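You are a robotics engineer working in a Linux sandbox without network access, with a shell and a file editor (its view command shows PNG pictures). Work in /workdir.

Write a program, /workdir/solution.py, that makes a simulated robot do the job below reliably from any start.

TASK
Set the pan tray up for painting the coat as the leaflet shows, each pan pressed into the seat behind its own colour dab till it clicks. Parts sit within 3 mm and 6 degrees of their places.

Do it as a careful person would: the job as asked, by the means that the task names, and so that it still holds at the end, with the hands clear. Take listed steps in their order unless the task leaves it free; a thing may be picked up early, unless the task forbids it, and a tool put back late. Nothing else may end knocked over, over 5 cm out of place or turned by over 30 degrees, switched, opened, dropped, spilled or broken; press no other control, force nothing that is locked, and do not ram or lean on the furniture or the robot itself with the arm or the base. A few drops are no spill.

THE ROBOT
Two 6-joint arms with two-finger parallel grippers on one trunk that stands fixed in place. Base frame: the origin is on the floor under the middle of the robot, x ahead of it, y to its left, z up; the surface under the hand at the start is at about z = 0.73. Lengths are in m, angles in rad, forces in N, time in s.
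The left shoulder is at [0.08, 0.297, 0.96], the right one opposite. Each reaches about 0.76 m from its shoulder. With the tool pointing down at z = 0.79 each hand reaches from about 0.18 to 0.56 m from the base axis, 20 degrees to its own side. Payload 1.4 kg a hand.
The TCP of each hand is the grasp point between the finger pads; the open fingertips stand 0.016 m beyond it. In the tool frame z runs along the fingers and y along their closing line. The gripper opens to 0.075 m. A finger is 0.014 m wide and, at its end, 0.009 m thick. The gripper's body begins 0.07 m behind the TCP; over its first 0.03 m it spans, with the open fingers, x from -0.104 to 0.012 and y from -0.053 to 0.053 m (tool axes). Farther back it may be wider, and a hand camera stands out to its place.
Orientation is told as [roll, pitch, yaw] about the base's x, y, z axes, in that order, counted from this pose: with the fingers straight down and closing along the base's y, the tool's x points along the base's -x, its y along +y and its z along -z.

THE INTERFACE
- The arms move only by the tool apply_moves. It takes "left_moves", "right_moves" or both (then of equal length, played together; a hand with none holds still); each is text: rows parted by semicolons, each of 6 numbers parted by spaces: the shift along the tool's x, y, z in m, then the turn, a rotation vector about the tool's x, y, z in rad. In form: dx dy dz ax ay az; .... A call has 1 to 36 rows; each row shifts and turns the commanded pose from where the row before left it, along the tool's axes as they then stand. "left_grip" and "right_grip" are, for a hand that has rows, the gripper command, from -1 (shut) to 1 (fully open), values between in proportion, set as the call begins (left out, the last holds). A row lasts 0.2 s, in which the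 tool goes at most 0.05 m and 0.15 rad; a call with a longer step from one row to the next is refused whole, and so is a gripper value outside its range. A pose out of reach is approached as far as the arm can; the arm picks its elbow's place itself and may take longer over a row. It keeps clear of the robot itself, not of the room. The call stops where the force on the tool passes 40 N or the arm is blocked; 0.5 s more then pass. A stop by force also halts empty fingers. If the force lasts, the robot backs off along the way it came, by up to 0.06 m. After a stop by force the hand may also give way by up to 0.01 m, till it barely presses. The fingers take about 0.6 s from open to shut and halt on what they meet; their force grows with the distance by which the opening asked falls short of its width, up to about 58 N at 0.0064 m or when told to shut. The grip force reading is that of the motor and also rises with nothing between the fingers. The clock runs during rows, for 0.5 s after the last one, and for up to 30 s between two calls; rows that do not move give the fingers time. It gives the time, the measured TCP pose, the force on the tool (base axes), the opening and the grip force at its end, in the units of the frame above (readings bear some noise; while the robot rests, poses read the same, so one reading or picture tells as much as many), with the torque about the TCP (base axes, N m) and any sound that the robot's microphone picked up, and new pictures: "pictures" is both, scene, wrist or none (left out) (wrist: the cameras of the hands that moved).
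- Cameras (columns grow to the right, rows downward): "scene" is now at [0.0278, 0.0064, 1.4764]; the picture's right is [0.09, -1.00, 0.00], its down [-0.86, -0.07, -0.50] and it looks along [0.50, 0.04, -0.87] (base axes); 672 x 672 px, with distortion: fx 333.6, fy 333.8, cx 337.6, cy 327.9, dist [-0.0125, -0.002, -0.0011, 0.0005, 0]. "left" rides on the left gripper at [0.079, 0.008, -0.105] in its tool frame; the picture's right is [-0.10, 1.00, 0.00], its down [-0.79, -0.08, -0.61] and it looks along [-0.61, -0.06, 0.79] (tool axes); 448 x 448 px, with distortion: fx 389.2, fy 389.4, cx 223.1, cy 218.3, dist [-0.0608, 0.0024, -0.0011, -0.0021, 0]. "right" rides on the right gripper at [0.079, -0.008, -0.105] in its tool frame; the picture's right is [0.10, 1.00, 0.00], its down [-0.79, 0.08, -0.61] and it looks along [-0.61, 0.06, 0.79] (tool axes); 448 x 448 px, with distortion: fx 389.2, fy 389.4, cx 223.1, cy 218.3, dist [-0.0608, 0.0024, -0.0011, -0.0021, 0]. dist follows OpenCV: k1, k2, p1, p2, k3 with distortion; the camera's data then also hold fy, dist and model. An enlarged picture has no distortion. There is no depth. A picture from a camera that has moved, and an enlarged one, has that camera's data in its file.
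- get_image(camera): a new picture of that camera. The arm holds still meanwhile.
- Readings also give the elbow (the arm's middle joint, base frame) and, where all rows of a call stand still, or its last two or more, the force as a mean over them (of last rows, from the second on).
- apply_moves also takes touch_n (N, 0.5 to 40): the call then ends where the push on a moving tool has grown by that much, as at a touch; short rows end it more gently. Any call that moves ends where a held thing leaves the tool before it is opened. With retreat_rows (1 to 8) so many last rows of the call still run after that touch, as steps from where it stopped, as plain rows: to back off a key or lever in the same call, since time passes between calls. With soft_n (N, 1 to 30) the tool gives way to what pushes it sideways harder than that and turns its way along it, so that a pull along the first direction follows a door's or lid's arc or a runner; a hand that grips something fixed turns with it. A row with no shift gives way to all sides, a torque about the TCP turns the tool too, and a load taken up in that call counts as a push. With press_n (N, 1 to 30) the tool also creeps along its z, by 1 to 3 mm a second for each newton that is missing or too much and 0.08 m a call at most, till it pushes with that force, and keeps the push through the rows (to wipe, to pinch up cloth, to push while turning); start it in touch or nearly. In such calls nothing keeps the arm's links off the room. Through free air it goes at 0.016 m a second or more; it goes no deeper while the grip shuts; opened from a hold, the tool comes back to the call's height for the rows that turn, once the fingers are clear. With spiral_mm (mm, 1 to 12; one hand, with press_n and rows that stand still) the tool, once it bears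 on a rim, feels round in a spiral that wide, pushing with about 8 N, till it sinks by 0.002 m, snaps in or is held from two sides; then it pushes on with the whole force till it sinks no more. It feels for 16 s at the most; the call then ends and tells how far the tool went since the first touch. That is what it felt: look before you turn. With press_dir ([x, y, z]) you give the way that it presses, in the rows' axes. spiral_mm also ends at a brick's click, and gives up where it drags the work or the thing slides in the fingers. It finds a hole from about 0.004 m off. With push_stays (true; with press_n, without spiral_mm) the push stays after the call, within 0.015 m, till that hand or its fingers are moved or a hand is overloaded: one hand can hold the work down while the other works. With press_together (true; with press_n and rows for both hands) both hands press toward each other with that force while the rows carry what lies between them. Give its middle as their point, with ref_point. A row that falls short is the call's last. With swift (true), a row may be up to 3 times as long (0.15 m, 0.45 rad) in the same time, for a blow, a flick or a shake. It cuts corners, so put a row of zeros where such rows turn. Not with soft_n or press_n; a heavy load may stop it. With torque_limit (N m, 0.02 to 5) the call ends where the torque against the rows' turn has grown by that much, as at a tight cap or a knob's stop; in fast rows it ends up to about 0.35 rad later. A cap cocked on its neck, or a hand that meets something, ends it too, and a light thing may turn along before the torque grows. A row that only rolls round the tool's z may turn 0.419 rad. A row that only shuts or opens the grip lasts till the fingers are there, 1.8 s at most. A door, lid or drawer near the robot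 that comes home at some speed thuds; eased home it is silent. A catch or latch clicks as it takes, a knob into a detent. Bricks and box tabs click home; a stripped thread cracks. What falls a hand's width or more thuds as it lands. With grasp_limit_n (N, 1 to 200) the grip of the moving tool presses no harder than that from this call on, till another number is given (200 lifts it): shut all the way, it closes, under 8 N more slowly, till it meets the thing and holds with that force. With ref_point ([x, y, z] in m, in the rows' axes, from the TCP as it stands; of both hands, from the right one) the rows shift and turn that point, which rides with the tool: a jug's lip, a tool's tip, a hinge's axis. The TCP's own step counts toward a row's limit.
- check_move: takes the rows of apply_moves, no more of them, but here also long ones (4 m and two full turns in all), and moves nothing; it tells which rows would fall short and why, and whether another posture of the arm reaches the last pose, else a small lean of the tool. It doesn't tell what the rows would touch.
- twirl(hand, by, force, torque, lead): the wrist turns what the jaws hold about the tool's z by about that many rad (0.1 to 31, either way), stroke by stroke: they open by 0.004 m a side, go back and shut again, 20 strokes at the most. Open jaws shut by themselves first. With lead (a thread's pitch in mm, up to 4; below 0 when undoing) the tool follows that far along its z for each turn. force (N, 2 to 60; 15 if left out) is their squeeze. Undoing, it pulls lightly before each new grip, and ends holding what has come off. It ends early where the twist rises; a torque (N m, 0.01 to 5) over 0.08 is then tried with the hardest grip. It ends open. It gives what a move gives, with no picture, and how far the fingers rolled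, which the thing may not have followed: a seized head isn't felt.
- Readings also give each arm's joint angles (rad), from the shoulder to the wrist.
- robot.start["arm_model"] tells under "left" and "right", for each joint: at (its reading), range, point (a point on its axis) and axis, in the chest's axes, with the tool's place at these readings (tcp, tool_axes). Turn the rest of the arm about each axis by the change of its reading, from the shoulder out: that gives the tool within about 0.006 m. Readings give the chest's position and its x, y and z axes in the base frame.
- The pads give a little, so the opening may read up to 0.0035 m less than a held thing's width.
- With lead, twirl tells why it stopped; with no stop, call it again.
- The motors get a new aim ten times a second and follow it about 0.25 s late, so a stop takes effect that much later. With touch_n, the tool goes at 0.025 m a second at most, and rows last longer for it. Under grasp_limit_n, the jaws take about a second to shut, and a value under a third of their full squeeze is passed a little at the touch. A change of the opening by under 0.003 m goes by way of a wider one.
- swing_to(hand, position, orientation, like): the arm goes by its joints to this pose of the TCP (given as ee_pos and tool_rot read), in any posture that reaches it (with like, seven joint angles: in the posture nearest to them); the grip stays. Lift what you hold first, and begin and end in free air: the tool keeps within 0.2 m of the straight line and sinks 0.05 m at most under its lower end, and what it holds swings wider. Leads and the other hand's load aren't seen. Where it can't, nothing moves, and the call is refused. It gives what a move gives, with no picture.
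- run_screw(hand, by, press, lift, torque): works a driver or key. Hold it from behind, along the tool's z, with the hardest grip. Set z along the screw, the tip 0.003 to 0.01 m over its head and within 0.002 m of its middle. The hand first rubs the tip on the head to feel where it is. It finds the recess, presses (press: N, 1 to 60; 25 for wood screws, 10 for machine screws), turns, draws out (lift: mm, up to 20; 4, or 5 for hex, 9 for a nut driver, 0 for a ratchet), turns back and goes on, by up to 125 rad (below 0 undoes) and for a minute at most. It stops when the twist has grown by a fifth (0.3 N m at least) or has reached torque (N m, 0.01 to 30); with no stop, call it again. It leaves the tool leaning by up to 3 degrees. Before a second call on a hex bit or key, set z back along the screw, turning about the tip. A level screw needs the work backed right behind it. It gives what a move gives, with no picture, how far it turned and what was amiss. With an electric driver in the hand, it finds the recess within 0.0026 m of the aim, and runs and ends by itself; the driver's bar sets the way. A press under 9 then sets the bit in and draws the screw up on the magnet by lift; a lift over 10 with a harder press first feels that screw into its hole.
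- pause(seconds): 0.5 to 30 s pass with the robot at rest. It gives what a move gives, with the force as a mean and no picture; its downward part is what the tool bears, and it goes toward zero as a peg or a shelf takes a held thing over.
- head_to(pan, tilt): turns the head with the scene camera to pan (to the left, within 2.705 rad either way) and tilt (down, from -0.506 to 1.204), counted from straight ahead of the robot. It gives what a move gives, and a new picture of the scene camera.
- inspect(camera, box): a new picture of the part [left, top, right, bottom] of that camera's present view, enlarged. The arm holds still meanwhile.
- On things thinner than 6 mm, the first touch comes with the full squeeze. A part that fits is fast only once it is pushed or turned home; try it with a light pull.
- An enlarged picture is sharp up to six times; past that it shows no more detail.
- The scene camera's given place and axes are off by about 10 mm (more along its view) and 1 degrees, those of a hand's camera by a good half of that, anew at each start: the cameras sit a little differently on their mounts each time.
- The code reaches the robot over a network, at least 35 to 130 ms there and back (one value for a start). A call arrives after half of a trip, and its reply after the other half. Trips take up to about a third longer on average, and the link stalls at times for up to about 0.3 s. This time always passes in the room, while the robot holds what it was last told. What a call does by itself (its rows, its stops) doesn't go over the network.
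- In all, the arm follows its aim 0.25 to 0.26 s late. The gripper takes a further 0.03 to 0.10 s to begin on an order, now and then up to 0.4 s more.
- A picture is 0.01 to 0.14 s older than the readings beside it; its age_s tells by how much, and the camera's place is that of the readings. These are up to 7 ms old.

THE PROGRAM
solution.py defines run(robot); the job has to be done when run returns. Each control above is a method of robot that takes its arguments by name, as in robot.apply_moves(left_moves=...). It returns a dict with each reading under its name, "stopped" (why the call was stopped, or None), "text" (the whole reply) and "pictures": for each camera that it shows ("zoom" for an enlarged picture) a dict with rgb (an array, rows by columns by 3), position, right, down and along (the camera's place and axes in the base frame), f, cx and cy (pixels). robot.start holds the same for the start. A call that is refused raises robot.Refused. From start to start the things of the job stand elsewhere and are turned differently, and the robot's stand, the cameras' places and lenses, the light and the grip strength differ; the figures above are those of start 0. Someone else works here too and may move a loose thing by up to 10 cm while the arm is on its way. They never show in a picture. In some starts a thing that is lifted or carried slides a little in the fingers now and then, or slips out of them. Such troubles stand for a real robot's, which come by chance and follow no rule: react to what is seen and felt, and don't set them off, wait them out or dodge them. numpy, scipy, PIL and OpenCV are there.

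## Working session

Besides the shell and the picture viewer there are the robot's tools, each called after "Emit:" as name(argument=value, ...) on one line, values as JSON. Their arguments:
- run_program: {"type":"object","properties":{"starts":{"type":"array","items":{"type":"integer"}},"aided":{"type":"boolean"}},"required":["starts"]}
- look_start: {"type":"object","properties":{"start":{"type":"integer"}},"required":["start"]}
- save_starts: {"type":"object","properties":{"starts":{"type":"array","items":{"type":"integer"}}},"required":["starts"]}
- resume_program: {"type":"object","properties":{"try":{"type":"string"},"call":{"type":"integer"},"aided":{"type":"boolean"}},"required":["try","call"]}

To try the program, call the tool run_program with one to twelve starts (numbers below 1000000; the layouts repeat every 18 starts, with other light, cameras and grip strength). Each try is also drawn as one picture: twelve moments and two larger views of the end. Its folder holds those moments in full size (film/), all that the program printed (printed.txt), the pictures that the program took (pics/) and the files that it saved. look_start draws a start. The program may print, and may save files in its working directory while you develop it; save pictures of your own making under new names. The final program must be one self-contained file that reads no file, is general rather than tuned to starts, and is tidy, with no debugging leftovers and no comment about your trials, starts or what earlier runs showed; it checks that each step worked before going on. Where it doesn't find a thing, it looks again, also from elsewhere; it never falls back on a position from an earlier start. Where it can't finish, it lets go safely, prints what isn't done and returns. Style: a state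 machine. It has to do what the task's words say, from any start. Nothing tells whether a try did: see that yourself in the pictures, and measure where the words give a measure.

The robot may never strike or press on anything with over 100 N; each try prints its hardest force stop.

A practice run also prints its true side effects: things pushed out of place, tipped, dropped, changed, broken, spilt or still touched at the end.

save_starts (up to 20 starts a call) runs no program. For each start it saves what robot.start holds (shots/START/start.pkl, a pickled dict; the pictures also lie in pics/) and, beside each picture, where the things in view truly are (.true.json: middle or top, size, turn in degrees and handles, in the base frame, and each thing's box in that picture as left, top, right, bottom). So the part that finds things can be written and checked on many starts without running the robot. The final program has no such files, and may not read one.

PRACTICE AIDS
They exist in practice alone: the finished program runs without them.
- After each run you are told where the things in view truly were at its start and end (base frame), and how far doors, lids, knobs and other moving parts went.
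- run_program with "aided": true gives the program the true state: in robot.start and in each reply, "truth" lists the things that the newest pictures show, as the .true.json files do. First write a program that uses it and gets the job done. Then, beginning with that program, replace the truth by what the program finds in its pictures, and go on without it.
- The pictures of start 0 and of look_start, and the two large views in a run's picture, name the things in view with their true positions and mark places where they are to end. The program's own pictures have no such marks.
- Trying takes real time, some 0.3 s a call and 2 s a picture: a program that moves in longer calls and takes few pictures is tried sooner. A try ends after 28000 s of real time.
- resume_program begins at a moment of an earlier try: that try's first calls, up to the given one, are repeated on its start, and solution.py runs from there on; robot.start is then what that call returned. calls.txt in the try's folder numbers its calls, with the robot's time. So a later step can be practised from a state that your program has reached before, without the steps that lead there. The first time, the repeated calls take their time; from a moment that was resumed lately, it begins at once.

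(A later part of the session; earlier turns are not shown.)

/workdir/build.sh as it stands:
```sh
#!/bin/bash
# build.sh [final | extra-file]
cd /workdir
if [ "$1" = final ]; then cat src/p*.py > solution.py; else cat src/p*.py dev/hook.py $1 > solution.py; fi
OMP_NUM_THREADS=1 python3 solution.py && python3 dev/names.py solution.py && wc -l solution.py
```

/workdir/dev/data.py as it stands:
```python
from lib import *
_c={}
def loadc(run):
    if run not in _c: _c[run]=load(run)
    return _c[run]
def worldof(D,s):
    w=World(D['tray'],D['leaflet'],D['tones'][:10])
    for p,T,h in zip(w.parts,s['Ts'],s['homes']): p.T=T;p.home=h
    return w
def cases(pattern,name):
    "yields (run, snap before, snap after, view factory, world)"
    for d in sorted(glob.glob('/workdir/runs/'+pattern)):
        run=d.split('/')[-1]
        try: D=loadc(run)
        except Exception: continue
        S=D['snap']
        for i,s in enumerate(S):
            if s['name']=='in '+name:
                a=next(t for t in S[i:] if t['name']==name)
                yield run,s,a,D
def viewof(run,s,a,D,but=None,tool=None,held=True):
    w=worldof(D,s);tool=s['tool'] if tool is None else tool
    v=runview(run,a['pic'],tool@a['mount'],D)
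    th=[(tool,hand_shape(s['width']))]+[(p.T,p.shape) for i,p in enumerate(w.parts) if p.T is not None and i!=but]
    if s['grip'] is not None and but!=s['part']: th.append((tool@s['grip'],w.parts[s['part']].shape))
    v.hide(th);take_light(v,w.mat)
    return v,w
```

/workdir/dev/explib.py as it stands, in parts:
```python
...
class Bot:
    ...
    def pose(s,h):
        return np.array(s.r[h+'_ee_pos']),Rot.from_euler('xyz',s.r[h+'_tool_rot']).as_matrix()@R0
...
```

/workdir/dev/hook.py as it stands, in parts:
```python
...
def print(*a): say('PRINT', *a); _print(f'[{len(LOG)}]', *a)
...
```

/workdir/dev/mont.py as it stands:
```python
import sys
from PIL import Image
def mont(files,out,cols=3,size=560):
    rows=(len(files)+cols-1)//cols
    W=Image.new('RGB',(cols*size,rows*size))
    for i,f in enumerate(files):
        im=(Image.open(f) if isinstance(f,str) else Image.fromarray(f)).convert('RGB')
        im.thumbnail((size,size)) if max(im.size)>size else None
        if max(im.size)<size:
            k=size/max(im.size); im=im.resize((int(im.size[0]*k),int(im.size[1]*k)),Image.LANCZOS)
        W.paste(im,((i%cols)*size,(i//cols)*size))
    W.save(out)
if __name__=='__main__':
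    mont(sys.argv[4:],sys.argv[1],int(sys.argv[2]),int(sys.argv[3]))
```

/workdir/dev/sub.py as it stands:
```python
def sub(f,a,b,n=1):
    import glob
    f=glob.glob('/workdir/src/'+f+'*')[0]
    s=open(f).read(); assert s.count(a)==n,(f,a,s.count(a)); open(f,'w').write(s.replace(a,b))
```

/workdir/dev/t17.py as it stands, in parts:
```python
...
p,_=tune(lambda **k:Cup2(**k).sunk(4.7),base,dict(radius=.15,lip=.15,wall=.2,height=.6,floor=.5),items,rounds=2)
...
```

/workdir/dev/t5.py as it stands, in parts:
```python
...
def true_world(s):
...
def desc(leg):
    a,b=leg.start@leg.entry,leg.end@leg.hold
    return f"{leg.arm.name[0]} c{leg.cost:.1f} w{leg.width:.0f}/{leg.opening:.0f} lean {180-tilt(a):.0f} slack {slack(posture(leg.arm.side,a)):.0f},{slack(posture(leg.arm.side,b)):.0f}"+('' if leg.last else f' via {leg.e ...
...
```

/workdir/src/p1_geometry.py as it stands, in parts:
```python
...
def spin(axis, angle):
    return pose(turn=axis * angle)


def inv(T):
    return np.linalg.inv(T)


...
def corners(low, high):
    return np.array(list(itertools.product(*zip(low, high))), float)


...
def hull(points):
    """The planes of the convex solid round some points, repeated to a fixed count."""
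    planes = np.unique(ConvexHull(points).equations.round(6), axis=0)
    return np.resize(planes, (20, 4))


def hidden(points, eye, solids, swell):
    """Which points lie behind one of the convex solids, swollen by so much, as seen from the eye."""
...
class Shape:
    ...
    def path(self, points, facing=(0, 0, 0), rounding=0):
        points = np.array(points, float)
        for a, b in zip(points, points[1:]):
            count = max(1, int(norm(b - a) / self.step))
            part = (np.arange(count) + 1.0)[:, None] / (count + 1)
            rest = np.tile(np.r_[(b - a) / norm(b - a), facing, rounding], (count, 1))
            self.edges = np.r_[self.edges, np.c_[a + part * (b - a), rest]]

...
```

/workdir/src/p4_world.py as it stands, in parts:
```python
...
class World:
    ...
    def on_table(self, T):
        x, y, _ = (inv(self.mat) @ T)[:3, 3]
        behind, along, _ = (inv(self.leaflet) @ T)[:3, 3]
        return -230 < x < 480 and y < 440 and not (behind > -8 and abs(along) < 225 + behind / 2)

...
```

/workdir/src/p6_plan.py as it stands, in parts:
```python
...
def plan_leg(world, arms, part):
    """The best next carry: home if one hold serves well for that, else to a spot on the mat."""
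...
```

```bash
cd /workdir/dev; python3 - <<'EOF'
from sub import sub
sub('p2', """LEAFLET.path([(0, 210, 120), (0, 210, 0), (0, -210, 0), (0, -210, 120)])
LEAFLET_SLANT = 25.0
""", """LEAFLET.path([(0, 210, 120), (0, 210, 0), (0, -210, 0), (0, -210, 120)])
LEAFLET_SLANT = 25.0
SHEET = hull(corners((0, -210, 0), (1, 210, 300)))
""")
sub('p4', """            if close < 3 and self.on_table(T):""", """            if close < 3 and self.on_table(view, T):""")
sub('p4', """    def on_table(self, T):
        x, y, _ = (inv(self.mat) @ T)[:3, 3]
        behind, along, _ = (inv(self.leaflet) @ T)[:3, 3]
        return -230 < x < 480 and y < 440 and not (behind > -8 and abs(along) < 225 + behind / 2)
""", """    def on_table(self, view, T):
        \"\"\"Whether a pose is on the table, and what shows there is not a drawing on the leaflet.\"\"\"
        x, y, _ = (inv(self.mat) @ T)[:3, 3]
        place, eye = (inv(self.leaflet) @ np.array([T, view.camera]))[:, :3, 3]
        return -230 < x < 480 and y < 440 and not hidden(place[None], eye, [SHEET], 8)[0]
""")
sub('p4', """        found += [(self.leaflet @ pose((30, 0, 150)), (35, 215, 160), False),
""", """        found += [(self.leaflet @ pose((30, 0, 150)), (35, 215, 160), False),
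                  (self.leaflet @ spin(Y, -LEAFLET_SLANT) @ pose((100, 0, 75)), (35, 215, 75), False),  # its stand
""")
EOF
cat sub.py; cat lib.py | head -60; cd ..; ./build.sh; ls runs/025_start14 | head -30;  grep -n "==\|PRINT\|survey" runs/025_start14/trace.txt | head -40
```

```text
def sub(f,a,b,n=1):
    import glob
    f=glob.glob('/workdir/src/'+f+'*')[0]
    s=open(f).read(); assert s.count(a)==n,(f,a,s.count(a)); open(f,'w').write(s.replace(a,b))
import glob,pickle,json,sys,time
for _f in sorted(glob.glob('/workdir/src/p[0-9]*.py')): exec(compile(open(_f).read(),_f,'exec'))
sys.path.insert(0,'/workdir/dev')
from mont import mont
np.set_printoptions(suppress=True,linewidth=200,precision=2)
def load(run): return pickle.load(open(glob.glob(f'/workdir/runs/{run}/log.pkl')[0],'rb'))
def draw(view,items,k=2,gamma=0.7,crop=None):
    im=cv2.resize(np.uint8(255*(view.rgb/255.)**gamma),None,fx=k,fy=k,interpolation=cv2.INTER_CUBIC)
    cols=[(255,0,0),(0,200,0),(0,120,255),(255,0,255),(255,160,0)]
    for j,(shape,T) in enumerate(items):
        for u,w in view.outline(shape,T)[1]:
            cv2.circle(im,(int(((u+.5)*k-.5)*16),int(((w+.5)*k-.5)*16)),18,cols[j%5],-1,cv2.LINE_AA,4)
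    if crop is not None:
        u,w=(np.array(crop[:2])*k).astype(int);r=int(crop[2]*k)
        im=cv2.copyMakeBorder(im,r,r,r,r,0)[max(w,0):max(w,0)+2*r,max(u,0):max(u,0)+2*r]
    return im
def ortho(view,T,ext,res=0.1,grid=5,gamma=0.6):
    "picture rectified onto the plane z=0 of pose T"
    A,B=np.meshgrid(np.arange(ext[0],ext[1],res),np.arange(ext[2],ext[3],res))
    im=view.sample(view.project(apply(T,np.stack([A,B,0*A],-1).reshape(-1,3))).reshape(*A.shape,2),view.rgb)
    im=np.uint8(255*(im/255.)**gamma).copy();o=im.copy()
    for x in np.arange(np.ceil(ext[0]/grid)*grid,ext[1],grid): cv2.line(o,(int(round((x-ext[0])/res)),0),(int(round((x-ext[0])/res)),9999),(255,0,0) if x==0 else (0,200,255),1)
    for x in np.arange(np.ceil(ext[2]/grid)*grid,ext[3],grid): cv2.line(o,(0,int(round((x-ext[2])/res))),(9999,int(round((x-ext[2])/res))),(255,0,0) if x==0 else (0,200,255),1)
    return cv2.addWeighted(im,.55,o,.45,0)
def stack(ims,out):
    w=max(i.shape[1] for i in ims)
    cv2.imwrite(out,np.vstack([cv2.copyMakeBorder(i,0,4,0,w-i.shape[1],0) for i in ims])[...,::-1])
def runview(run,call,camera=None,D=None):
    D=D or load(run);r=D['log'][call-1][2];name=list(r['pictures'])[0];p=dict(r['pictures'][name])
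    k=sum(len(l[2]['pictures']) for l in D['log'][:call-1])
    f=sorted((f for f in glob.glob(f'/workdir/runs/{run}/pics/*.png') if '/000_' not in f),key=lambda f:int(f.split('/')[-1].split('_')[0]))[k];p['rgb']=cv2.imread(f)[...,::-1].copy()
    return View(p,camera)
1947 solution.py
calls.txt
film.png
log.pkl
ov_0005_start0.jpg
ov_0005_start1.jpg
ov_0007_tray.jpg
ov_0010_tray.jpg
ov_0012_spot.jpg
ov_0015_survey0.jpg
ov_0015_survey1.jpg
ov_0017_spot.jpg
ov_0020_spot.jpg
ov_0026_feel.jpg
ov_0028_feel.jpg
ov_0028_tray.jpg
ov_0030_feel.jpg
ov_0030_tray.jpg
ov_0045_feel.jpg
ov_0045_tray.jpg
ov_0047_feel.jpg
ov_0047_tray.jpg
ov_0049_feel.jpg
ov_0049_tray.jpg
ov_0051_feel.jpg
ov_0051_tray.jpg
ov_0053_feel.jpg
ov_0053_tray.jpg
ov_0055_feel.jpg
ov_0055_tray.jpg
ov_0057_feel.jpg
8:[10 t57.1] == pan 4 of the back row at [378. 376. 745.] tilt 0: left c7.3 w24/38 lean 20,20 slack 40,55 
10:[15 t69.8] survey tray [429.08  71.24] missing [] doubted []
11:[15 t69.8] == pan 4 of the back row at [378. 376. 745.] tilt 1: left c7.4 w24/38 lean 20,20 slack 39,55 
41:[63 t127.6] == pan 5 of the back row at [377. 260. 745.] tilt 0: left c8.5 w24/38 lean 20,20 slack 37,50 
77:[125 t200.8] == back dipper at [ 341. -318.  745.] tilt 1: right c3.4 w38/52 lean 9,10 slack 52,18 
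79:[130 t209.3] survey tray [429.08  71.24] missing [] doubted []
80:[130 t209.3] == back dipper at [ 341. -318.  745.] tilt 1: right c3.4 w38/52 lean 9,10 slack 52,18 
127:[200 t284.8] == front dipper at [ 661. -209.  745.] tilt 1: right c14.8 w38/52 lean 41,40 slack 32,40 via [277. -26. 753.]
129:[205 t301.6] survey tray [429.08  71.24] missing ['front dipper'] doubted []
131:[207 t301.6] survey tray [429.08  71.24] missing ['front dipper'] doubted []
139:[220 t366.3] survey tray [429.08  71.24] missing ['front dipper'] doubted []
147:[233 t423.9] survey tray [429.08  71.24] missing [] doubted []
148:[233 t423.9] == front dipper at [302.  17. 757.] tilt 90: right c21.0 w38/52 lean 50,40 slack 35,42 via [ 426. -129.  753.]
150:[238 t459.3] survey tray [429.08  71.24] missing [] doubted []
152:[238 t459.3] PRINT front dipper: no hand can get hold of it
154:[240 t459.3] survey tray [429.08  71.24] missing [] doubted []
155:[240 t459.3] == mixing dish at [254.  49. 747.] tilt 1: right c3.1 w52/66 lean 1,0 slack 44,43 
182:[288 t550.6] == brush rest at [ 549. -177.  750.] tilt 4: right c5.8 w8/22 lean 12,10 slack 41,50 via [279.  54. 750.]
188:[319 t596.5] survey tray [429.08  71.24] missing [] doubted []
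189:[319 t596.5] == brush rest at [278.  53. 750.] tilt 1: left c0.9 w8/22 lean 1,0 slack 54,47 
204:[357 t655.5] survey tray [429.08  71.24] missing ['front dipper'] doubted []
206:[357 t655.5] PRINT Not done: front dipper is not in its place.
```

```bash
cd /workdir/dev; cat > t63.py <<'EOF'
from t5 import *
from data import *
D=loadc('025_start14')
s=[s for s in D['snap'] if s['name']=='in choose' and s['call']==238][0]
w=worldof(D,s); p=w.parts[11]
_,arms=true_world(14)
for xy in [(731,-199),(731,-230),(760,-260),(700,-190),(690,-175),(700,-170),(760,-200),(780,-300),(720,-100)]:
    p.T=pose((*xy,745)); p.relays=0
    t=time.time(); leg=plan_leg(w,arms,p)
    print(xy, (inv(w.leaflet)@p.T)[:3,3], 'r',round(np.hypot(xy[0]-60,xy[1]+300)), desc(leg) if leg else None, round(time.time()-t,1))
EOF
OMP_NUM_THREADS=1 python3 t63.py
```

```text
(731, -199) [ 111.44 -251.62   70.73] r 679 r c18.6 w4/26 lean 40 slack 22,49 via [277. -26.] 2.5
(731, -230) [ 114.31 -282.46   72.11] r 675 r c18.6 w4/26 lean 40 slack 22,49 via [277. -26.] 1.5
(760, -260) [ 143.03 -309.32   86.07] r 701 r c18.7 w4/28 lean 42 slack 17,50 via [277. -26.] 1.7
(700, -190) [  82.88 -245.85   56.85] r 649 r c15.1 w4/24 lean 30 slack 21,50 via [277. -26.] 1.6
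(690, -175) [  72.55 -231.96   51.83] r 642 r c14.7 w4/24 lean 29 slack 17,50 via [277. -26.] 1.8
(700, -170) [  81.03 -225.96   55.96] r 653 r c16.5 w4/24 lean 33 slack 24,50 via [277. -26.] 1.6
(760, -200) [ 137.48 -249.64   83.4 ] r 707 r c27.3 w4/30 lean 56 slack 6,59 via [277. -26.] 1.4
(780, -300) [ 164.63 -347.05   96.55] r 720 r c21.0 w4/28 lean 45 slack 10,50 via [277. -26.] 1.3
(720, -100) [  92.44 -154.27   61.54] r 690 None 0.9
```

View /workdir/runs/025_start14/ov_0207_survey1.jpg

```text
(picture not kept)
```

Emit:
run_program(starts=[14,100,101,102,103,104,105,106,107,108])

```text
start 14: the program ran to its end; ended at 892 s after 593 calls; force stops 0; side effects: none; picture: runs/027_start14/film.png
truly, at the start (base frame, m): steel dipper middle [0.368, -0.314, 0.745], turned 19.0 degrees; mixing dish middle [0.275, 0.055, 0.747], turned -51.0 degrees; black brush rest middle [0.574, -0.169, 0.75], turned -24.0 degrees; blue sable brush middle [0.326, -0.172, 0.751], turned 180.0 degrees; yellow sable brush middle [0.386, -0.172, 0.751], turned 180.0 degrees; olive green pan middle [0.32, 0.385, 0.745], turned -90.0 degrees; ultramarine blue pan middle [0.32, 0.327, 0.745], turned -90.0 degrees; lemon yellow pan middle [0.32, 0.269, 0.745], turned -90.0 degrees; crimson red pan middle [0.395, 0.385, 0.745], turned -90.0 degrees; chestnut orange pan middle [0.395, 0.327, 0.745], turned -90.0 degrees; rose pink pan middle [0.395, 0.269, 0.745], turned -90.0 degrees; white pan middle [0.47, 0.385, 0.745], turned -90.0 degrees; black pan middle [0.47, 0.327, 0.745], turned -90.0 degrees; violet pan middle [0.47, 0.269, 0.745], turned -90.0 degrees; pan tray middle [0.45, 0.08, 0.755], turned -90.0 degrees; pan tray work mat middle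 [0.44, 0.08, 0.742], turned -90.0 degrees
truly, at the end (base frame, m): steel dipper middle [0.519, -0.017, 0.764], turned -116.0 degrees; steel dipper middle [0.459, -0.018, 0.764], turned 35.0 degrees; mixing dish middle [0.391, -0.018, 0.758], turned -22.0 degrees; black brush rest middle [0.386, 0.132, 0.761], turned 90.0 degrees; blue sable brush middle [0.401, 0.105, 0.77], turned -178.0 degrees; yellow sable brush middle [0.372, 0.106, 0.77], turned -1.0 degrees; olive green pan middle [0.454, 0.114, 0.756], turned 90.0 degrees; ultramarine blue pan middle [0.454, 0.151, 0.756], turned 90.0 degrees; lemon yellow pan middle [0.518, 0.151, 0.756], turned -90.0 degrees; crimson red pan middle [0.518, 0.077, 0.756], turned -90.0 degrees; chestnut orange pan middle [0.518, 0.114, 0.756], turned 90.0 degrees; rose pink pan middle [0.518, 0.04, 0.756], turned -90.0 degrees; white pan middle [0.518, 0.188, 0.756], turned 90.0 degrees; black pan middle [0.454, 0.04, 0.756], turned 90.0 degrees; violet pan middle [0.454, 0.188, 0.756], turned -90.0 degrees; umber brown pan middle [0.454, 0.077, 0.756], turned -90.0 degrees
real 1603 cpu 179 calls 593 catches 10 pops 1

start 100: the program ran to its end; ended at 1117 s after 772 calls; force stops 0; side effects: none; picture: runs/027_start100/film.png
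truly, at the start (base frame, m): steel dipper middle [0.504, -0.439, 0.745], turned 32.0 degrees; mixing dish middle [0.304, -0.248, 0.744], turned -92.0 degrees; black brush rest middle [0.739, -0.35, 0.742], turned 136.0 degrees; blue sable brush middle [0.376, -0.272, 0.751], turned 180.0 degrees; yellow sable brush middle [0.436, -0.272, 0.751], turned 180.0 degrees; olive green pan middle [0.37, 0.285, 0.745], turned -90.0 degrees; ultramarine blue pan middle [0.37, 0.227, 0.745], turned -90.0 degrees; lemon yellow pan middle [0.37, 0.169, 0.745], turned -90.0 degrees; crimson red pan middle [0.445, 0.285, 0.745], turned -90.0 degrees; chestnut orange pan middle [0.431, 0.218, 0.745], turned 158.0 degrees; rose pink pan middle [0.445, 0.169, 0.745], turned -90.0 degrees; white pan middle [0.52, 0.285, 0.745], turned -90.0 degrees; black pan middle [0.52, 0.227, 0.745], turned -90.0 degrees; violet pan middle [0.531, 0.179, 0.745], turned -52.0 degrees; umber brown pan middle [0.613, 0.277, 0.745], turned 38.0 degrees; pan tray middle [0.5, -0.02, 0.755], turned -90.0 degrees
truly, at the end (base frame, m): steel dipper middle [0.508, -0.118, 0.764], turned -122.0 degrees; steel dipper middle [0.569, -0.118, 0.764], turned 152.0 degrees; mixing dish middle [0.441, -0.118, 0.758], turned -10.0 degrees; black brush rest middle [0.436, 0.032, 0.761], turned -90.0 degrees; blue sable brush middle [0.451, 0.003, 0.77], turned -1.0 degrees; yellow sable brush middle [0.423, 0.004, 0.77], turned -177.0 degrees; olive green pan middle [0.504, 0.014, 0.756], turned -90.0 degrees; ultramarine blue pan middle [0.504, 0.051, 0.756], turned -90.0 degrees; lemon yellow pan middle [0.568, 0.051, 0.756], turned -90.0 degrees; crimson red pan middle [0.568, -0.023, 0.756], turned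 90.0 degrees; chestnut orange pan middle [0.568, 0.014, 0.756], turned 90.0 degrees; rose pink pan middle [0.568, -0.06, 0.756], turned -90.0 degrees; white pan middle [0.568, 0.088, 0.756], turned -90.0 degrees; black pan middle [0.504, -0.06, 0.756], turned -90.0 degrees; violet pan middle [0.504, 0.088, 0.756], turned -90.0 degrees; umber brown pan middle [0.504, -0.023, 0.756], turned 90.0 degrees
[630] brush rest: it does not sit in its seat
[700] blue brush: it does not sit in its seat
real 2105 cpu 258 calls 772 catches 10 pops 1

start 101: the program ran to its end; ended at 998 s after 700 calls; force stops 0; side effects: none; picture: runs/027_start101/film.png
truly, at the start (base frame, m): steel dipper middle [0.355, -0.067, 0.749], turned -158.0 degrees; steel dipper middle [0.356, -0.26, 0.749], turned -42.0 degrees; mixing dish middle [0.555, -0.174, 0.747], turned -150.0 degrees; blue sable brush middle [0.426, -0.222, 0.751], turned 180.0 degrees; yellow sable brush middle [0.486, -0.222, 0.751], turned 180.0 degrees; olive green pan middle [0.42, 0.335, 0.745], turned -90.0 degrees; ultramarine blue pan middle [0.415, 0.286, 0.745], turned 160.0 degrees; lemon yellow pan middle [0.402, 0.22, 0.745], turned 152.0 degrees; crimson red pan middle [0.495, 0.335, 0.745], turned -90.0 degrees; chestnut orange pan middle [0.495, 0.277, 0.745], turned -90.0 degrees; rose pink pan middle [0.495, 0.219, 0.745], turned -90.0 degrees; white pan middle [0.559, 0.355, 0.745], turned -104.0 degrees; black pan middle [0.57, 0.277, 0.745], turned -90.0 degrees; violet pan middle [0.558, 0.229, 0.745], turned -71.0 degrees; umber brown pan middle [0.645, 0.335, 0.745], turned -90.0 degrees; pan tray work mat middle [0.54, 0.03, 0.742], turned -90.0 degrees
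truly, at the end (base frame, m): steel dipper middle [0.619, -0.068, 0.764], turned 64.0 degrees; steel dipper middle [0.559, -0.068, 0.764], turned -109.0 degrees; mixing dish middle [0.491, -0.068, 0.758], turned -148.0 degrees; black brush rest middle [0.487, 0.083, 0.761], turned 90.0 degrees; blue sable brush middle [0.501, 0.054, 0.77], turned -1.0 degrees; yellow sable brush middle [0.473, 0.052, 0.77], turned -1.0 degrees; olive green pan middle [0.554, 0.064, 0.756], turned -90.0 degrees; ultramarine blue pan middle [0.554, 0.101, 0.756], turned 90.0 degrees; lemon yellow pan middle [0.618, 0.101, 0.756], turned 90.0 degrees; crimson red pan middle [0.618, 0.027, 0.756], turned -90.0 degrees; chestnut orange pan middle [0.618, 0.064, 0.756], turned -90.0 degrees; rose pink pan middle [0.618, -0.01, 0.756], turned -90.0 degrees; white pan middle [0.618, 0.138, 0.756], turned -90.0 degrees; black pan middle [0.554, -0.01, 0.756], turned -90.0 degrees; violet pan middle [0.554, 0.138, 0.756], turned -90.0 degrees; umber brown pan middle [0.554, 0.027, 0.756], turned -90.0 degrees
[376] back dipper: the right arm was stopped: stopped in row 16 (right hand): the held thing left the tool; the commanded pose is now the measured one
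[595] blue brush: it does not sit in its seat
[664] yellow brush: it does not sit in its seat
real 1889 cpu 225 calls 700 catches 10 pops 1

start 102: the program ran to its end; ended at 970 s after 693 calls; force stops 0; side effects: none; picture: runs/027_start102/film.png
truly, at the start (base frame, m): steel dipper middle [0.459, -0.219, 0.753], turned -73.0 degrees; steel dipper middle [0.525, -0.299, 0.749], turned -179.0 degrees; mixing dish middle [0.389, -0.334, 0.744], turned 60.0 degrees; black brush rest middle [0.258, -0.35, 0.742], turned -137.0 degrees; blue sable brush middle [0.226, -0.222, 0.751], turned -180.0 degrees; yellow sable brush middle [0.286, -0.222, 0.751], turned -180.0 degrees; olive green pan middle [0.22, 0.335, 0.745], turned -90.0 degrees; ultramarine blue pan middle [0.22, 0.277, 0.745], turned -90.0 degrees; lemon yellow pan middle [0.22, 0.219, 0.745], turned -90.0 degrees; crimson red pan middle [0.295, 0.335, 0.745], turned -90.0 degrees; chestnut orange pan middle [0.295, 0.277, 0.745], turned -90.0 degrees; rose pink pan middle [0.276, 0.231, 0.745], turned 47.0 degrees; white pan middle [0.37, 0.335, 0.745], turned -90.0 degrees; black pan middle [0.37, 0.277, 0.745], turned -90.0 degrees; violet pan middle [0.37, 0.219, 0.745], turned -90.0 degrees; umber brown pan middle [0.427, 0.315, 0.745], turned 136.0 degrees
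truly, at the end (base frame, m): steel dipper middle [0.419, -0.068, 0.765], turned 108.0 degrees; steel dipper middle [0.359, -0.068, 0.764], turned -100.0 degrees; mixing dish middle [0.29, -0.068, 0.758], turned 124.0 degrees; black brush rest middle [0.287, 0.083, 0.761], turned -90.0 degrees; blue sable brush middle [0.3, 0.055, 0.77], turned 0.0 degrees; yellow sable brush middle [0.272, 0.054, 0.77], turned -179.0 degrees; olive green pan middle [0.354, 0.064, 0.756], turned -90.0 degrees; ultramarine blue pan middle [0.354, 0.101, 0.756], turned -90.0 degrees; lemon yellow pan middle [0.418, 0.101, 0.756], turned -90.0 degrees; crimson red pan middle [0.418, 0.027, 0.756], turned 90.0 degrees; chestnut orange pan middle [0.418, 0.064, 0.756], turned -90.0 degrees; rose pink pan middle [0.418, -0.01, 0.756], turned -90.0 degrees; white pan middle [0.418, 0.138, 0.756], turned -90.0 degrees; black pan middle [0.354, -0.01, 0.756], turned -90.0 degrees; violet pan middle [0.354, 0.138, 0.756], turned -90.0 degrees; umber brown pan middle [0.354, 0.027, 0.756], turned 90.0 degrees
[412] back dipper: it does not go into its seat
[658] yellow brush: it does not sit in its seat
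real 1976 cpu 226 calls 693 catches 10 pops 0

start 103: the program ran to its end; ended at 899 s after 577 calls; force stops 0; side effects: none; picture: runs/027_start103/film.png
truly, at the start (base frame, m): steel dipper middle [0.397, -0.154, 0.753], turned -24.0 degrees; steel dipper middle [0.209, -0.164, 0.75], turned -55.0 degrees; black brush rest middle [0.39, -0.29, 0.747], turned 10.0 degrees; blue sable brush middle [0.276, -0.172, 0.751], turned 180.0 degrees; yellow sable brush middle [0.336, -0.172, 0.751], turned 180.0 degrees; olive green pan middle [0.27, 0.385, 0.745], turned -90.0 degrees; ultramarine blue pan middle [0.27, 0.327, 0.745], turned -90.0 degrees; lemon yellow pan middle [0.27, 0.269, 0.745], turned -90.0 degrees; crimson red pan middle [0.345, 0.385, 0.745], turned -90.0 degrees; chestnut orange pan middle [0.345, 0.327, 0.745], turned -90.0 degrees; rose pink pan middle [0.33, 0.267, 0.745], turned -99.0 degrees; white pan middle [0.42, 0.385, 0.745], turned -90.0 degrees; black pan middle [0.431, 0.327, 0.745], turned -159.0 degrees; violet pan middle [0.42, 0.269, 0.745], turned -90.0 degrees; umber brown pan middle [0.488, 0.392, 0.745], turned -138.0 degrees; pan tray middle [0.4, 0.08, 0.755], turned -90.0 degrees
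truly, at the end (base frame, m): steel dipper middle [0.408, -0.018, 0.764], turned 7.0 degrees; steel dipper middle [0.468, -0.018, 0.764], turned 68.0 degrees; mixing dish middle [0.34, -0.018, 0.758], turned 46.0 degrees; black brush rest middle [0.337, 0.132, 0.761], turned 90.0 degrees; blue sable brush middle [0.351, 0.106, 0.77], turned -180.0 degrees; yellow sable brush middle [0.322, 0.102, 0.77], turned 0.0 degrees; olive green pan middle [0.404, 0.113, 0.756], turned 89.0 degrees; ultramarine blue pan middle [0.404, 0.15, 0.756], turned 90.0 degrees; lemon yellow pan middle [0.468, 0.15, 0.756], turned -90.0 degrees; crimson red pan middle [0.468, 0.076, 0.756], turned 89.0 degrees; chestnut orange pan middle [0.468, 0.113, 0.756], turned 89.0 degrees; rose pink pan middle [0.468, 0.039, 0.756], turned 90.0 degrees; white pan middle [0.469, 0.187, 0.756], turned -91.0 degrees; black pan middle [0.404, 0.039, 0.756], turned 89.0 degrees; violet pan middle [0.405, 0.187, 0.756], turned -91.0 degrees; umber brown pan middle [0.404, 0.076, 0.756], turned 89.0 degrees
[537] yellow brush: it does not sit in its seat
real 1687 cpu 218 calls 577 catches 10 pops 0

start 104: the program ran to its end; ended at 942 s after 656 calls; force stops 0; side effects: none; picture: runs/027_start104/film.png
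truly, at the start (base frame, m): steel dipper middle [0.368, -0.314, 0.745], turned 19.0 degrees; mixing dish middle [0.275, 0.055, 0.747], turned -51.0 degrees; black brush rest middle [0.574, -0.169, 0.75], turned -24.0 degrees; blue sable brush middle [0.326, -0.172, 0.751], turned -180.0 degrees; yellow sable brush middle [0.386, -0.172, 0.751], turned -180.0 degrees; olive green pan middle [0.32, 0.385, 0.745], turned -90.0 degrees; ultramarine blue pan middle [0.32, 0.327, 0.745], turned -90.0 degrees; lemon yellow pan middle [0.32, 0.269, 0.745], turned -90.0 degrees; crimson red pan middle [0.395, 0.385, 0.745], turned -90.0 degrees; chestnut orange pan middle [0.395, 0.327, 0.745], turned -90.0 degrees; rose pink pan middle [0.395, 0.269, 0.745], turned -90.0 degrees; white pan middle [0.47, 0.385, 0.745], turned -90.0 degrees; black pan middle [0.47, 0.327, 0.745], turned -90.0 degrees; violet pan middle [0.47, 0.269, 0.745], turned -90.0 degrees; umber brown pan middle [0.545, 0.385, 0.745], turned -90.0 degrees; pan tray middle [0.45, 0.08, 0.755], turned -90.0 degrees
truly, at the end (base frame, m): steel dipper middle [0.458, -0.017, 0.764], turned 143.0 degrees; steel dipper middle [0.518, -0.018, 0.764], turned -20.0 degrees; mixing dish middle [0.39, -0.018, 0.758], turned -21.0 degrees; black brush rest middle [0.386, 0.133, 0.761], turned 90.0 degrees; blue sable brush middle [0.4, 0.104, 0.77], turned 0.0 degrees; yellow sable brush middle [0.373, 0.103, 0.77], turned -1.0 degrees; olive green pan middle [0.454, 0.114, 0.756], turned 90.0 degrees; ultramarine blue pan middle [0.454, 0.151, 0.756], turned -90.0 degrees; lemon yellow pan middle [0.518, 0.151, 0.756], turned -90.0 degrees; crimson red pan middle [0.518, 0.077, 0.756], turned -90.0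 degrees; chestnut orange pan middle [0.518, 0.114, 0.756], turned 90.0 degrees; rose pink pan middle [0.518, 0.04, 0.756], turned -90.0 degrees; white pan middle [0.518, 0.188, 0.756], turned 90.0 degrees; black pan middle [0.454, 0.04, 0.756], turned 90.0 degrees; violet pan middle [0.454, 0.188, 0.756], turned -90.0 degrees; umber brown pan middle [0.454, 0.077, 0.756], turned -90.0 degrees
[618] yellow brush: it does not sit in its seat
real 1760 cpu 195 calls 656 catches 10 pops 0

start 105: the program ran to its end; ended at 1014 s after 674 calls; force stops 0; side effects: none; picture: runs/027_start105/film.png
truly, at the start (base frame, m): mixing dish middle [0.608, -0.202, 0.747], turned -81.0 degrees; black brush rest middle [0.397, -0.095, 0.75], turned 64.0 degrees; blue sable brush middle [0.426, -0.222, 0.751], turned -180.0 degrees; yellow sable brush middle [0.486, -0.222, 0.751], turned -180.0 degrees; olive green pan middle [0.42, 0.335, 0.745], turned -90.0 degrees; ultramarine blue pan middle [0.42, 0.277, 0.745], turned -90.0 degrees; lemon yellow pan middle [0.417, 0.207, 0.745], turned 53.0 degrees; crimson red pan middle [0.495, 0.335, 0.745], turned -90.0 degrees; chestnut orange pan middle [0.475, 0.275, 0.745], turned 52.0 degrees; rose pink pan middle [0.495, 0.219, 0.745], turned -90.0 degrees; white pan middle [0.551, 0.335, 0.745], turned -148.0 degrees; black pan middle [0.57, 0.277, 0.745], turned -90.0 degrees; violet pan middle [0.57, 0.219, 0.745], turned -90.0 degrees; umber brown pan middle [0.645, 0.335, 0.745], turned -90.0 degrees; pan tray middle [0.55, 0.03, 0.755], turned -90.0 degrees; pan tray work mat middle [0.54, 0.03, 0.742], turned -90.0 degrees
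truly, at the end (base frame, m): steel dipper middle [0.619, -0.068, 0.764], turned 37.0 degrees; steel dipper middle [0.559, -0.067, 0.764], turned -6.0 degrees; mixing dish middle [0.491, -0.068, 0.758], turned -87.0 degrees; black brush rest middle [0.487, 0.083, 0.761], turned 90.0 degrees; blue sable brush middle [0.501, 0.056, 0.77], turned -1.0 degrees; yellow sable brush middle [0.473, 0.054, 0.77], turned 0.0 degrees; olive green pan middle [0.554, 0.064, 0.756], turned -90.0 degrees; ultramarine blue pan middle [0.554, 0.101, 0.756], turned -90.0 degrees; lemon yellow pan middle [0.618, 0.101, 0.756], turned 90.0 degrees; crimson red pan middle [0.618, 0.027, 0.756], turned -90.0 degrees; chestnut orange pan middle [0.618, 0.064, 0.756], turned 90.0 degrees; rose pink pan middle [0.618, -0.01, 0.756], turned 90.0 degrees; white pan middle [0.618, 0.138, 0.756], turned -90.0 degrees; black pan middle [0.554, -0.01, 0.756], turned -90.0 degrees; violet pan middle [0.554, 0.138, 0.756], turned -90.0 degrees; umber brown pan middle [0.554, 0.027, 0.756], turned -90.0 degrees
[636] yellow brush: it does not sit in its seat
real 1881 cpu 207 calls 674 catches 10 pops 0

start 106: the program ran to its end; ended at 914 s after 663 calls; force stops 0; side effects: none; picture: runs/027_start106/film.png
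truly, at the start (base frame, m): steel dipper middle [0.494, -0.216, 0.753], turned -74.0 degrees; steel dipper middle [0.383, -0.444, 0.745], turned -27.0 degrees; mixing dish middle [0.265, -0.057, 0.746], turned -23.0 degrees; black brush rest middle [0.552, -0.455, 0.742], turned -148.0 degrees; blue sable brush middle [0.326, -0.272, 0.751], turned 180.0 degrees; yellow sable brush middle [0.386, -0.272, 0.751], turned 180.0 degrees; olive green pan middle [0.32, 0.285, 0.745], turned -90.0 degrees; ultramarine blue pan middle [0.32, 0.227, 0.745], turned -90.0 degrees; lemon yellow pan middle [0.32, 0.169, 0.745], turned -90.0 degrees; crimson red pan middle [0.395, 0.285, 0.745], turned -90.0 degrees; chestnut orange pan middle [0.412, 0.223, 0.745], turned -159.0 degrees; rose pink pan middle [0.395, 0.169, 0.745], turned -90.0 degrees; white pan middle [0.47, 0.285, 0.745], turned -90.0 degrees; black pan middle [0.482, 0.223, 0.745], turned -167.0 degrees; violet pan middle [0.47, 0.169, 0.745], turned -90.0 degrees; umber brown pan middle [0.545, 0.285, 0.745], turned -90.0 degrees
truly, at the end (base frame, m): steel dipper middle [0.519, -0.118, 0.764], turned -43.0 degrees; steel dipper middle [0.459, -0.118, 0.764], turned 29.0 degrees; mixing dish middle [0.391, -0.119, 0.758], turned 124.0 degrees; black brush rest middle [0.386, 0.033, 0.761], turned -90.0 degrees; blue sable brush middle [0.4, 0.004, 0.77], turned -179.0 degrees; yellow sable brush middle [0.372, 0.004, 0.77], turned -180.0 degrees; olive green pan middle [0.454, 0.014, 0.756], turned -90.0 degrees; ultramarine blue pan middle [0.454, 0.051, 0.756], turned -90.0 degrees; lemon yellow pan middle [0.518, 0.051, 0.756], turned -90.0 degrees; crimson red pan middle [0.518, -0.023,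 0.756], turned 90.0 degrees; chestnut orange pan middle [0.518, 0.014, 0.756], turned -90.0 degrees; rose pink pan middle [0.518, -0.06, 0.756], turned -90.0 degrees; white pan middle [0.518, 0.088, 0.756], turned -90.0 degrees; black pan middle [0.454, -0.06, 0.756], turned -90.0 degrees; violet pan middle [0.454, 0.088, 0.756], turned -90.0 degrees; umber brown pan middle [0.454, -0.023, 0.756], turned -90.0 degrees
real 1759 cpu 195 calls 663 catches 10 pops 0

start 107: the program ran to its end; ended at 1092 s after 748 calls; force stops 26, the hardest at 40 N; side effects: none; picture: runs/027_start107/film.png
truly, at the start (base frame, m): steel dipper middle [0.456, -0.363, 0.753], turned 106.0 degrees; steel dipper middle [0.527, -0.332, 0.753], turned -87.0 degrees; mixing dish middle [0.665, -0.317, 0.739], turned 133.0 degrees; black brush rest middle [0.328, -0.149, 0.75], turned -167.0 degrees; blue sable brush middle [0.326, -0.272, 0.751], turned -180.0 degrees; yellow sable brush middle [0.386, -0.272, 0.751], turned -180.0 degrees; olive green pan middle [0.301, 0.269, 0.745], turned 84.0 degrees; ultramarine blue pan middle [0.32, 0.227, 0.745], turned -90.0 degrees; lemon yellow pan middle [0.32, 0.169, 0.745], turned -90.0 degrees; crimson red pan middle [0.395, 0.285, 0.745], turned -90.0 degrees; chestnut orange pan middle [0.401, 0.214, 0.745], turned 104.0 degrees; rose pink pan middle [0.395, 0.169, 0.745], turned -90.0 degrees; white pan middle [0.47, 0.285, 0.745], turned -90.0 degrees; black pan middle [0.47, 0.227, 0.745], turned -90.0 degrees; violet pan middle [0.47, 0.169, 0.745], turned -90.0 degrees; umber brown pan middle [0.545, 0.285, 0.745], turned -90.0 degrees
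truly, at the end (base frame, m): steel dipper middle [0.459, -0.117, 0.764], turned -73.0 degrees; steel dipper middle [0.519, -0.117, 0.764], turned 94.0 degrees; mixing dish middle [0.392, -0.118, 0.758], turned -130.0 degrees; black brush rest middle [0.386, 0.033, 0.761], turned 90.0 degrees; blue sable brush middle [0.4, 0.004, 0.77], turned -179.0 degrees; yellow sable brush middle [0.372, 0.004, 0.77], turned -179.0 degrees; olive green pan middle [0.454, 0.014, 0.756], turned 90.0 degrees; ultramarine blue pan middle [0.454, 0.051, 0.756], turned -90.0 degrees; lemon yellow pan middle [0.518, 0.052, 0.756], turned -90.0 degrees; crimson red pan middle [0.519, -0.022, 0.756], turned -90.0 degrees; chestnut orange pan middle [0.518, 0.015, 0.756], turned 90.0 degrees; rose pink pan middle [0.519, -0.059, 0.756], turned -89.0 degrees; white pan middle [0.518, 0.089, 0.756], turned -90.0 degrees; black pan middle [0.455, -0.06, 0.756], turned -90.0 degrees; violet pan middle [0.454, 0.088, 0.756], turned -90.0 degrees; umber brown pan middle [0.455, -0.023, 0.756], turned -90.0 degrees
red one
[195] pan 4 of the back row: the right arm was stopped: stopped in row 4 (right hand): the force on the tool passed its limit at 40 N (the readings are from after the stop); the commanded pose is now the measured one
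[196] pan 4 of the back row: the right arm was stopped: stopped in row 5 (right hand): the force on the tool passed its limit at 40 N (the readings are from after the stop); the commanded pose is now the measured one
[197] pan 4 of the back row: the right arm was stopped: stopped in row 5 (right hand): the force on the tool passed its limit at 40 N (the readings are from after the stop); the commanded pose is now the measured one
[198] pan 4 of the back row: the right arm was stopped: stopped in row 5 (right hand): the force on the tool passed its limit at 40 N (the readings are from after the stop); the commanded pose is now the measured one
[199] pan 4 of the back row: the right arm was stopped: stopped in row 5 (right hand): the force on the tool passed its limit at 40 N (the readings are from after the stop); the commanded pose is now the measured one
[200] pan 4 of the back row: the right arm was stopped: stopped in row 5 (right hand): the force on the tool passed its limit at 40 N (the readings are from after the stop); the commanded pose is now the measured one
[201] pan 4 of the back row: the right arm was stopped: stopped in row 5 (right hand): the force on the tool passed its limit at 40 N (the readings are from after the stop); the commanded pose is now the measured one
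[202] pan 4 of the back row: the right arm was stopped: stopped in row 5 (right hand): the force on the tool passed its limit at 40 N (the readings are from after the stop); the commanded pose is now the measured one
[203] pan 4 of the back row: the right arm was stopped: stopped in row 5 (right hand): the force on the tool passed its limit at 40 N (the readings are from after the stop); the commanded pose is now the measured one
[204] pan 4 of the back row: the right arm was stopped: stopped in row 4 (right hand): the force on the tool passed its limit at 40 N (the readings are from after the stop); the commanded pose is now the measured one
[205] pan 4 of the back row: the right arm was stopped: stopped in row 5 (right hand): the force on the tool passed its limit at 40 N (the readings are from after the stop); the commanded pose is now the measured one
[748] Not done: pan 4 of the back row is not in its place.
real 2252 cpu 309 calls 748 catches 10 pops 0

start 108: the program ran to its end; ended at 1064 s after 700 calls; force stops 0; side effects: none; picture: runs/027_start108/film.png
truly, at the start (base frame, m): steel dipper middle [0.466, -0.22, 0.753], turned 25.0 degrees; mixing dish middle [0.535, -0.164, 0.747], turned -10.0 degrees; black brush rest middle [0.279, -0.041, 0.75], turned -45.0 degrees; blue sable brush middle [0.326, -0.222, 0.751], turned 180.0 degrees; yellow sable brush middle [0.386, -0.222, 0.751], turned 180.0 degrees; olive green pan middle [0.32, 0.335, 0.745], turned -90.0 degrees; ultramarine blue pan middle [0.32, 0.277, 0.745], turned -90.0 degrees; lemon yellow pan middle [0.32, 0.219, 0.745], turned -90.0 degrees; crimson red pan middle [0.395, 0.335, 0.745], turned -90.0 degrees; chestnut orange pan middle [0.395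, 0.277, 0.745], turned -90.0 degrees; rose pink pan middle [0.395, 0.219, 0.745], turned -90.0 degrees; white pan middle [0.47, 0.335, 0.745], turned -90.0 degrees; black pan middle [0.47, 0.277, 0.745], turned -90.0 degrees; violet pan middle [0.463, 0.201, 0.745], turned -112.0 degrees; umber brown pan middle [0.545, 0.335, 0.745], turned -90.0 degrees; pan tray middle [0.45, 0.03, 0.755], turned -90.0 degrees
truly, at the end (base frame, m): steel dipper middle [0.459, -0.068, 0.764], turned -23.0 degrees; steel dipper middle [0.518, -0.067, 0.764], turned 10.0 degrees; mixing dish middle [0.39, -0.067, 0.758], turned 27.0 degrees; black brush rest middle [0.386, 0.083, 0.761], turned -90.0 degrees; blue sable brush middle [0.401, 0.053, 0.77], turned -180.0 degrees; yellow sable brush middle [0.372, 0.055, 0.77], turned 0.0 degrees; olive green pan middle [0.454, 0.064, 0.756], turned 90.0 degrees; ultramarine blue pan middle [0.454, 0.101, 0.756], turned -90.0 degrees; lemon yellow pan middle [0.518, 0.101, 0.756], turned -90.0 degrees; crimson red pan middle [0.518, 0.027, 0.756], turned -90.0 degrees; chestnut orange pan middle [0.518, 0.064, 0.756], turned -90.0 degrees; rose pink pan middle [0.518, -0.01, 0.756], turned 90.0 degrees; white pan middle [0.518, 0.138, 0.756], turned 90.0 degrees; black pan middle [0.454, -0.01, 0.756], turned -90.0 degrees; violet pan middle [0.454, 0.138, 0.756], turned -90.0 degrees; umber brown pan middle [0.454, 0.027, 0.756], turned 90.0 degrees
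[291] pan 4 of the front row: the left arm was stopped: stopped in row 8 (left hand): the held thing left the tool; the commanded pose is now the measured one
[628] blue brush: it does not sit in its seat
real 2049 cpu 267 calls 700 catches 10 pops 1
```

```bash
cd /workdir; awk -F'[][ ]' '$2>=125 && $2<=185' runs/027_start107/trace.txt | cut -c1-260 | head -70
```

```text
[125 t212.4]   feel 0.95 w 22.6 grip-plan [-0.2 -0.   1.6 -0.4  0.2 -0.1]
[137 t224.6]   sink 11 miss [ 1.  -0.7 -0.9] lead [ -3.9   3.  -14.7] Fz 9.8
[143 t233.7] survey tray [446.29 -15.5 ] missing [] doubted []
[143 t233.7] == pan 4 of the back row at [298.  65. 745.] tilt 1: right c7.9 w34/48 lean 19,20 slack 53,18 
[145 t245.9]   spot 0.99 d [ 2.6 -7.8 -2.6 -2.1 -1.2 -0. ] err [ 7.9 -1.9 -5.7 -4.9  1.7  0.8]
[147 t248.0]   spot 0.97 d [-0.9  0.4  0.3 -0.2 -0.1 -0. ] err [ 6.7 -1.  -5.4 -5.1  1.6  0.8]
[152 t253.1]   feel 0.83 w 32.4 grip-plan [ 0.3  0.2 -0.9  0.1 -0.3  0.1]
[154 t257.5]   feel 0.74 w 32.4 grip-plan [ 0.2  0.2 -0.7  0.1 -0.5  0.1]
[154 t257.5]   bearing 0.87 d [-5.2  8.1 -0.3  1.5  1.6  0.2] off [-3.4 10.8 24.2  2.5  1.1  0.5] lead [0. 0. 0.]
[158 t263.2]   feel 0.85 w 32.4 grip-plan [-0.   0.3 -0.9  0.1 -1.8  0.1]
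[158 t263.2]   bearing 0.86 d [ 0.1  0.4  0.2  0.1  0.2 -0.1] off [ 0.7  0.8  8.2  1.5  0.3 -0.2] lead [ 0.8 -1.2  1.1]
[170 t276.8]   sink 12 miss [ 0.6 -0.2  0.5] lead [ -0.8   0.3 -18.3] Fz 7.5
[171 t276.8]   feel 0.92 w 32.4 grip-plan [-0.3  0.3 -0.6  0.1 -2.   0.1]
[171 t276.8]   bearing 0.85 d [ 0.5 -1.9  1.4  0.1 -0.1 -0.1] off [ 1.1 -1.7  1.7  0.3 -0.2 -0.1] lead [ -0.8   0.3 -18.3]
[172 t279.6]   pressed: clicked False eased False
[176 t283.5]   bearing 0.87 d [-0.6  1.1 -2.5 -0.2  0.   0.1] 
[176 t283.5] PRINT pan 4 of the back row: it does not sit in its seat
[176 t283.5]   check 0.86 off [ 0.2  0.2  0.5 -9.6 -0.   1.9] home False
[176 t283.5] == pan 4 of the back row at [514. -17. 757.] tilt 10: right c10.3 w34/48 lean 10,20 slack -6,18 
[178 t288.5]   bearing 0.86 d [-4.7 -5.3 -2.3 -0.2  0.2 -0.2] 
[178 t288.5]   spot 0.89 d [-4.7 -5.3 -2.3 -0.2  0.2 -0.2] err [ 3.5 -2.  -8.9 -3.1  4.   0.8]
[180 t292.5]   MOVE {} F [0.6, 0.7, -0.4] w 0.0477 stopped in row 1 (right hand): the force on the tool passed its limit at 40 N (the readings are from after the stops so far: 1, the hardest at 40 N
[180 t292.5] PRINT pan 4 of the back row: the right arm was stopped: stopped in row 1 (right hand): the force on the tool passed its limit at 40 N (the readings are from after the stop); the commanded pose is now the measured one
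[181 t294.2]   MOVE {} F [7.6, 5.4, -0.3] w 0.0477 stopped in row 5 (right hand): the force on the tool passed its limit at 40 N (the readings are from after the heard: snap | stops so far: 2, the hardest at 40 N
[181 t294.2]   recover
[181 t294.2] PRINT pan 4 of the back row: the right arm was stopped: stopped in row 5 (right hand): the force on the tool passed its limit at 40 N (the readings are from after the stop); the commanded pose is now the measured one
[182 t295.9]   MOVE {} F [5.5, 3.8, 0.0] w 0.0477 stopped in row 5 (right hand): the force on the tool passed its limit at 40 N (the readings are from after the stops so far: 3, the hardest at 40 N
[182 t295.9]   recover
[182 t295.9] PRINT pan 4 of the back row: the right arm was stopped: stopped in row 5 (right hand): the force on the tool passed its limit at 40 N (the readings are from after the stop); the commanded pose is now the measured one
[183 t297.7]   MOVE {} F [0.5, 0.6, -1.3] w 0.0477 stopped in row 5 (right hand): the force on the tool passed its limit at 40 N (the readings are from after the stops so far: 4, the hardest at 40 N
[183 t297.7]   recover
[183 t297.7] PRINT pan 4 of the back row: the right arm was stopped: stopped in row 5 (right hand): the force on the tool passed its limit at 40 N (the readings are from after the stop); the commanded pose is now the measured one
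[184 t299.4]   MOVE {} F [-2.6, -0.9, -4.7] w 0.0477 stopped in row 5 (right hand): the force on the tool passed its limit at 40 N (the readings are from after the stops so far: 5, the hardest at 40 N
[184 t299.4]   recover
[184 t299.4] PRINT pan 4 of the back row: the right arm was stopped: stopped in row 5 (right hand): the force on the tool passed its limit at 40 N (the readings are from after the stop); the commanded pose is now the measured one
[185 t301.1]   MOVE {} F [-1.9, -1.5, -1.8] w 0.0477 stopped in row 5 (right hand): the force on the tool passed its limit at 40 N (the readings are from after the stops so far: 6, the hardest at 40 N
[185 t301.1]   recover
[185 t301.1] PRINT pan 4 of the back row: the right arm was stopped: stopped in row 5 (right hand): the force on the tool passed its limit at 40 N (the readings are from after the stop); the commanded pose is now the measured one
```

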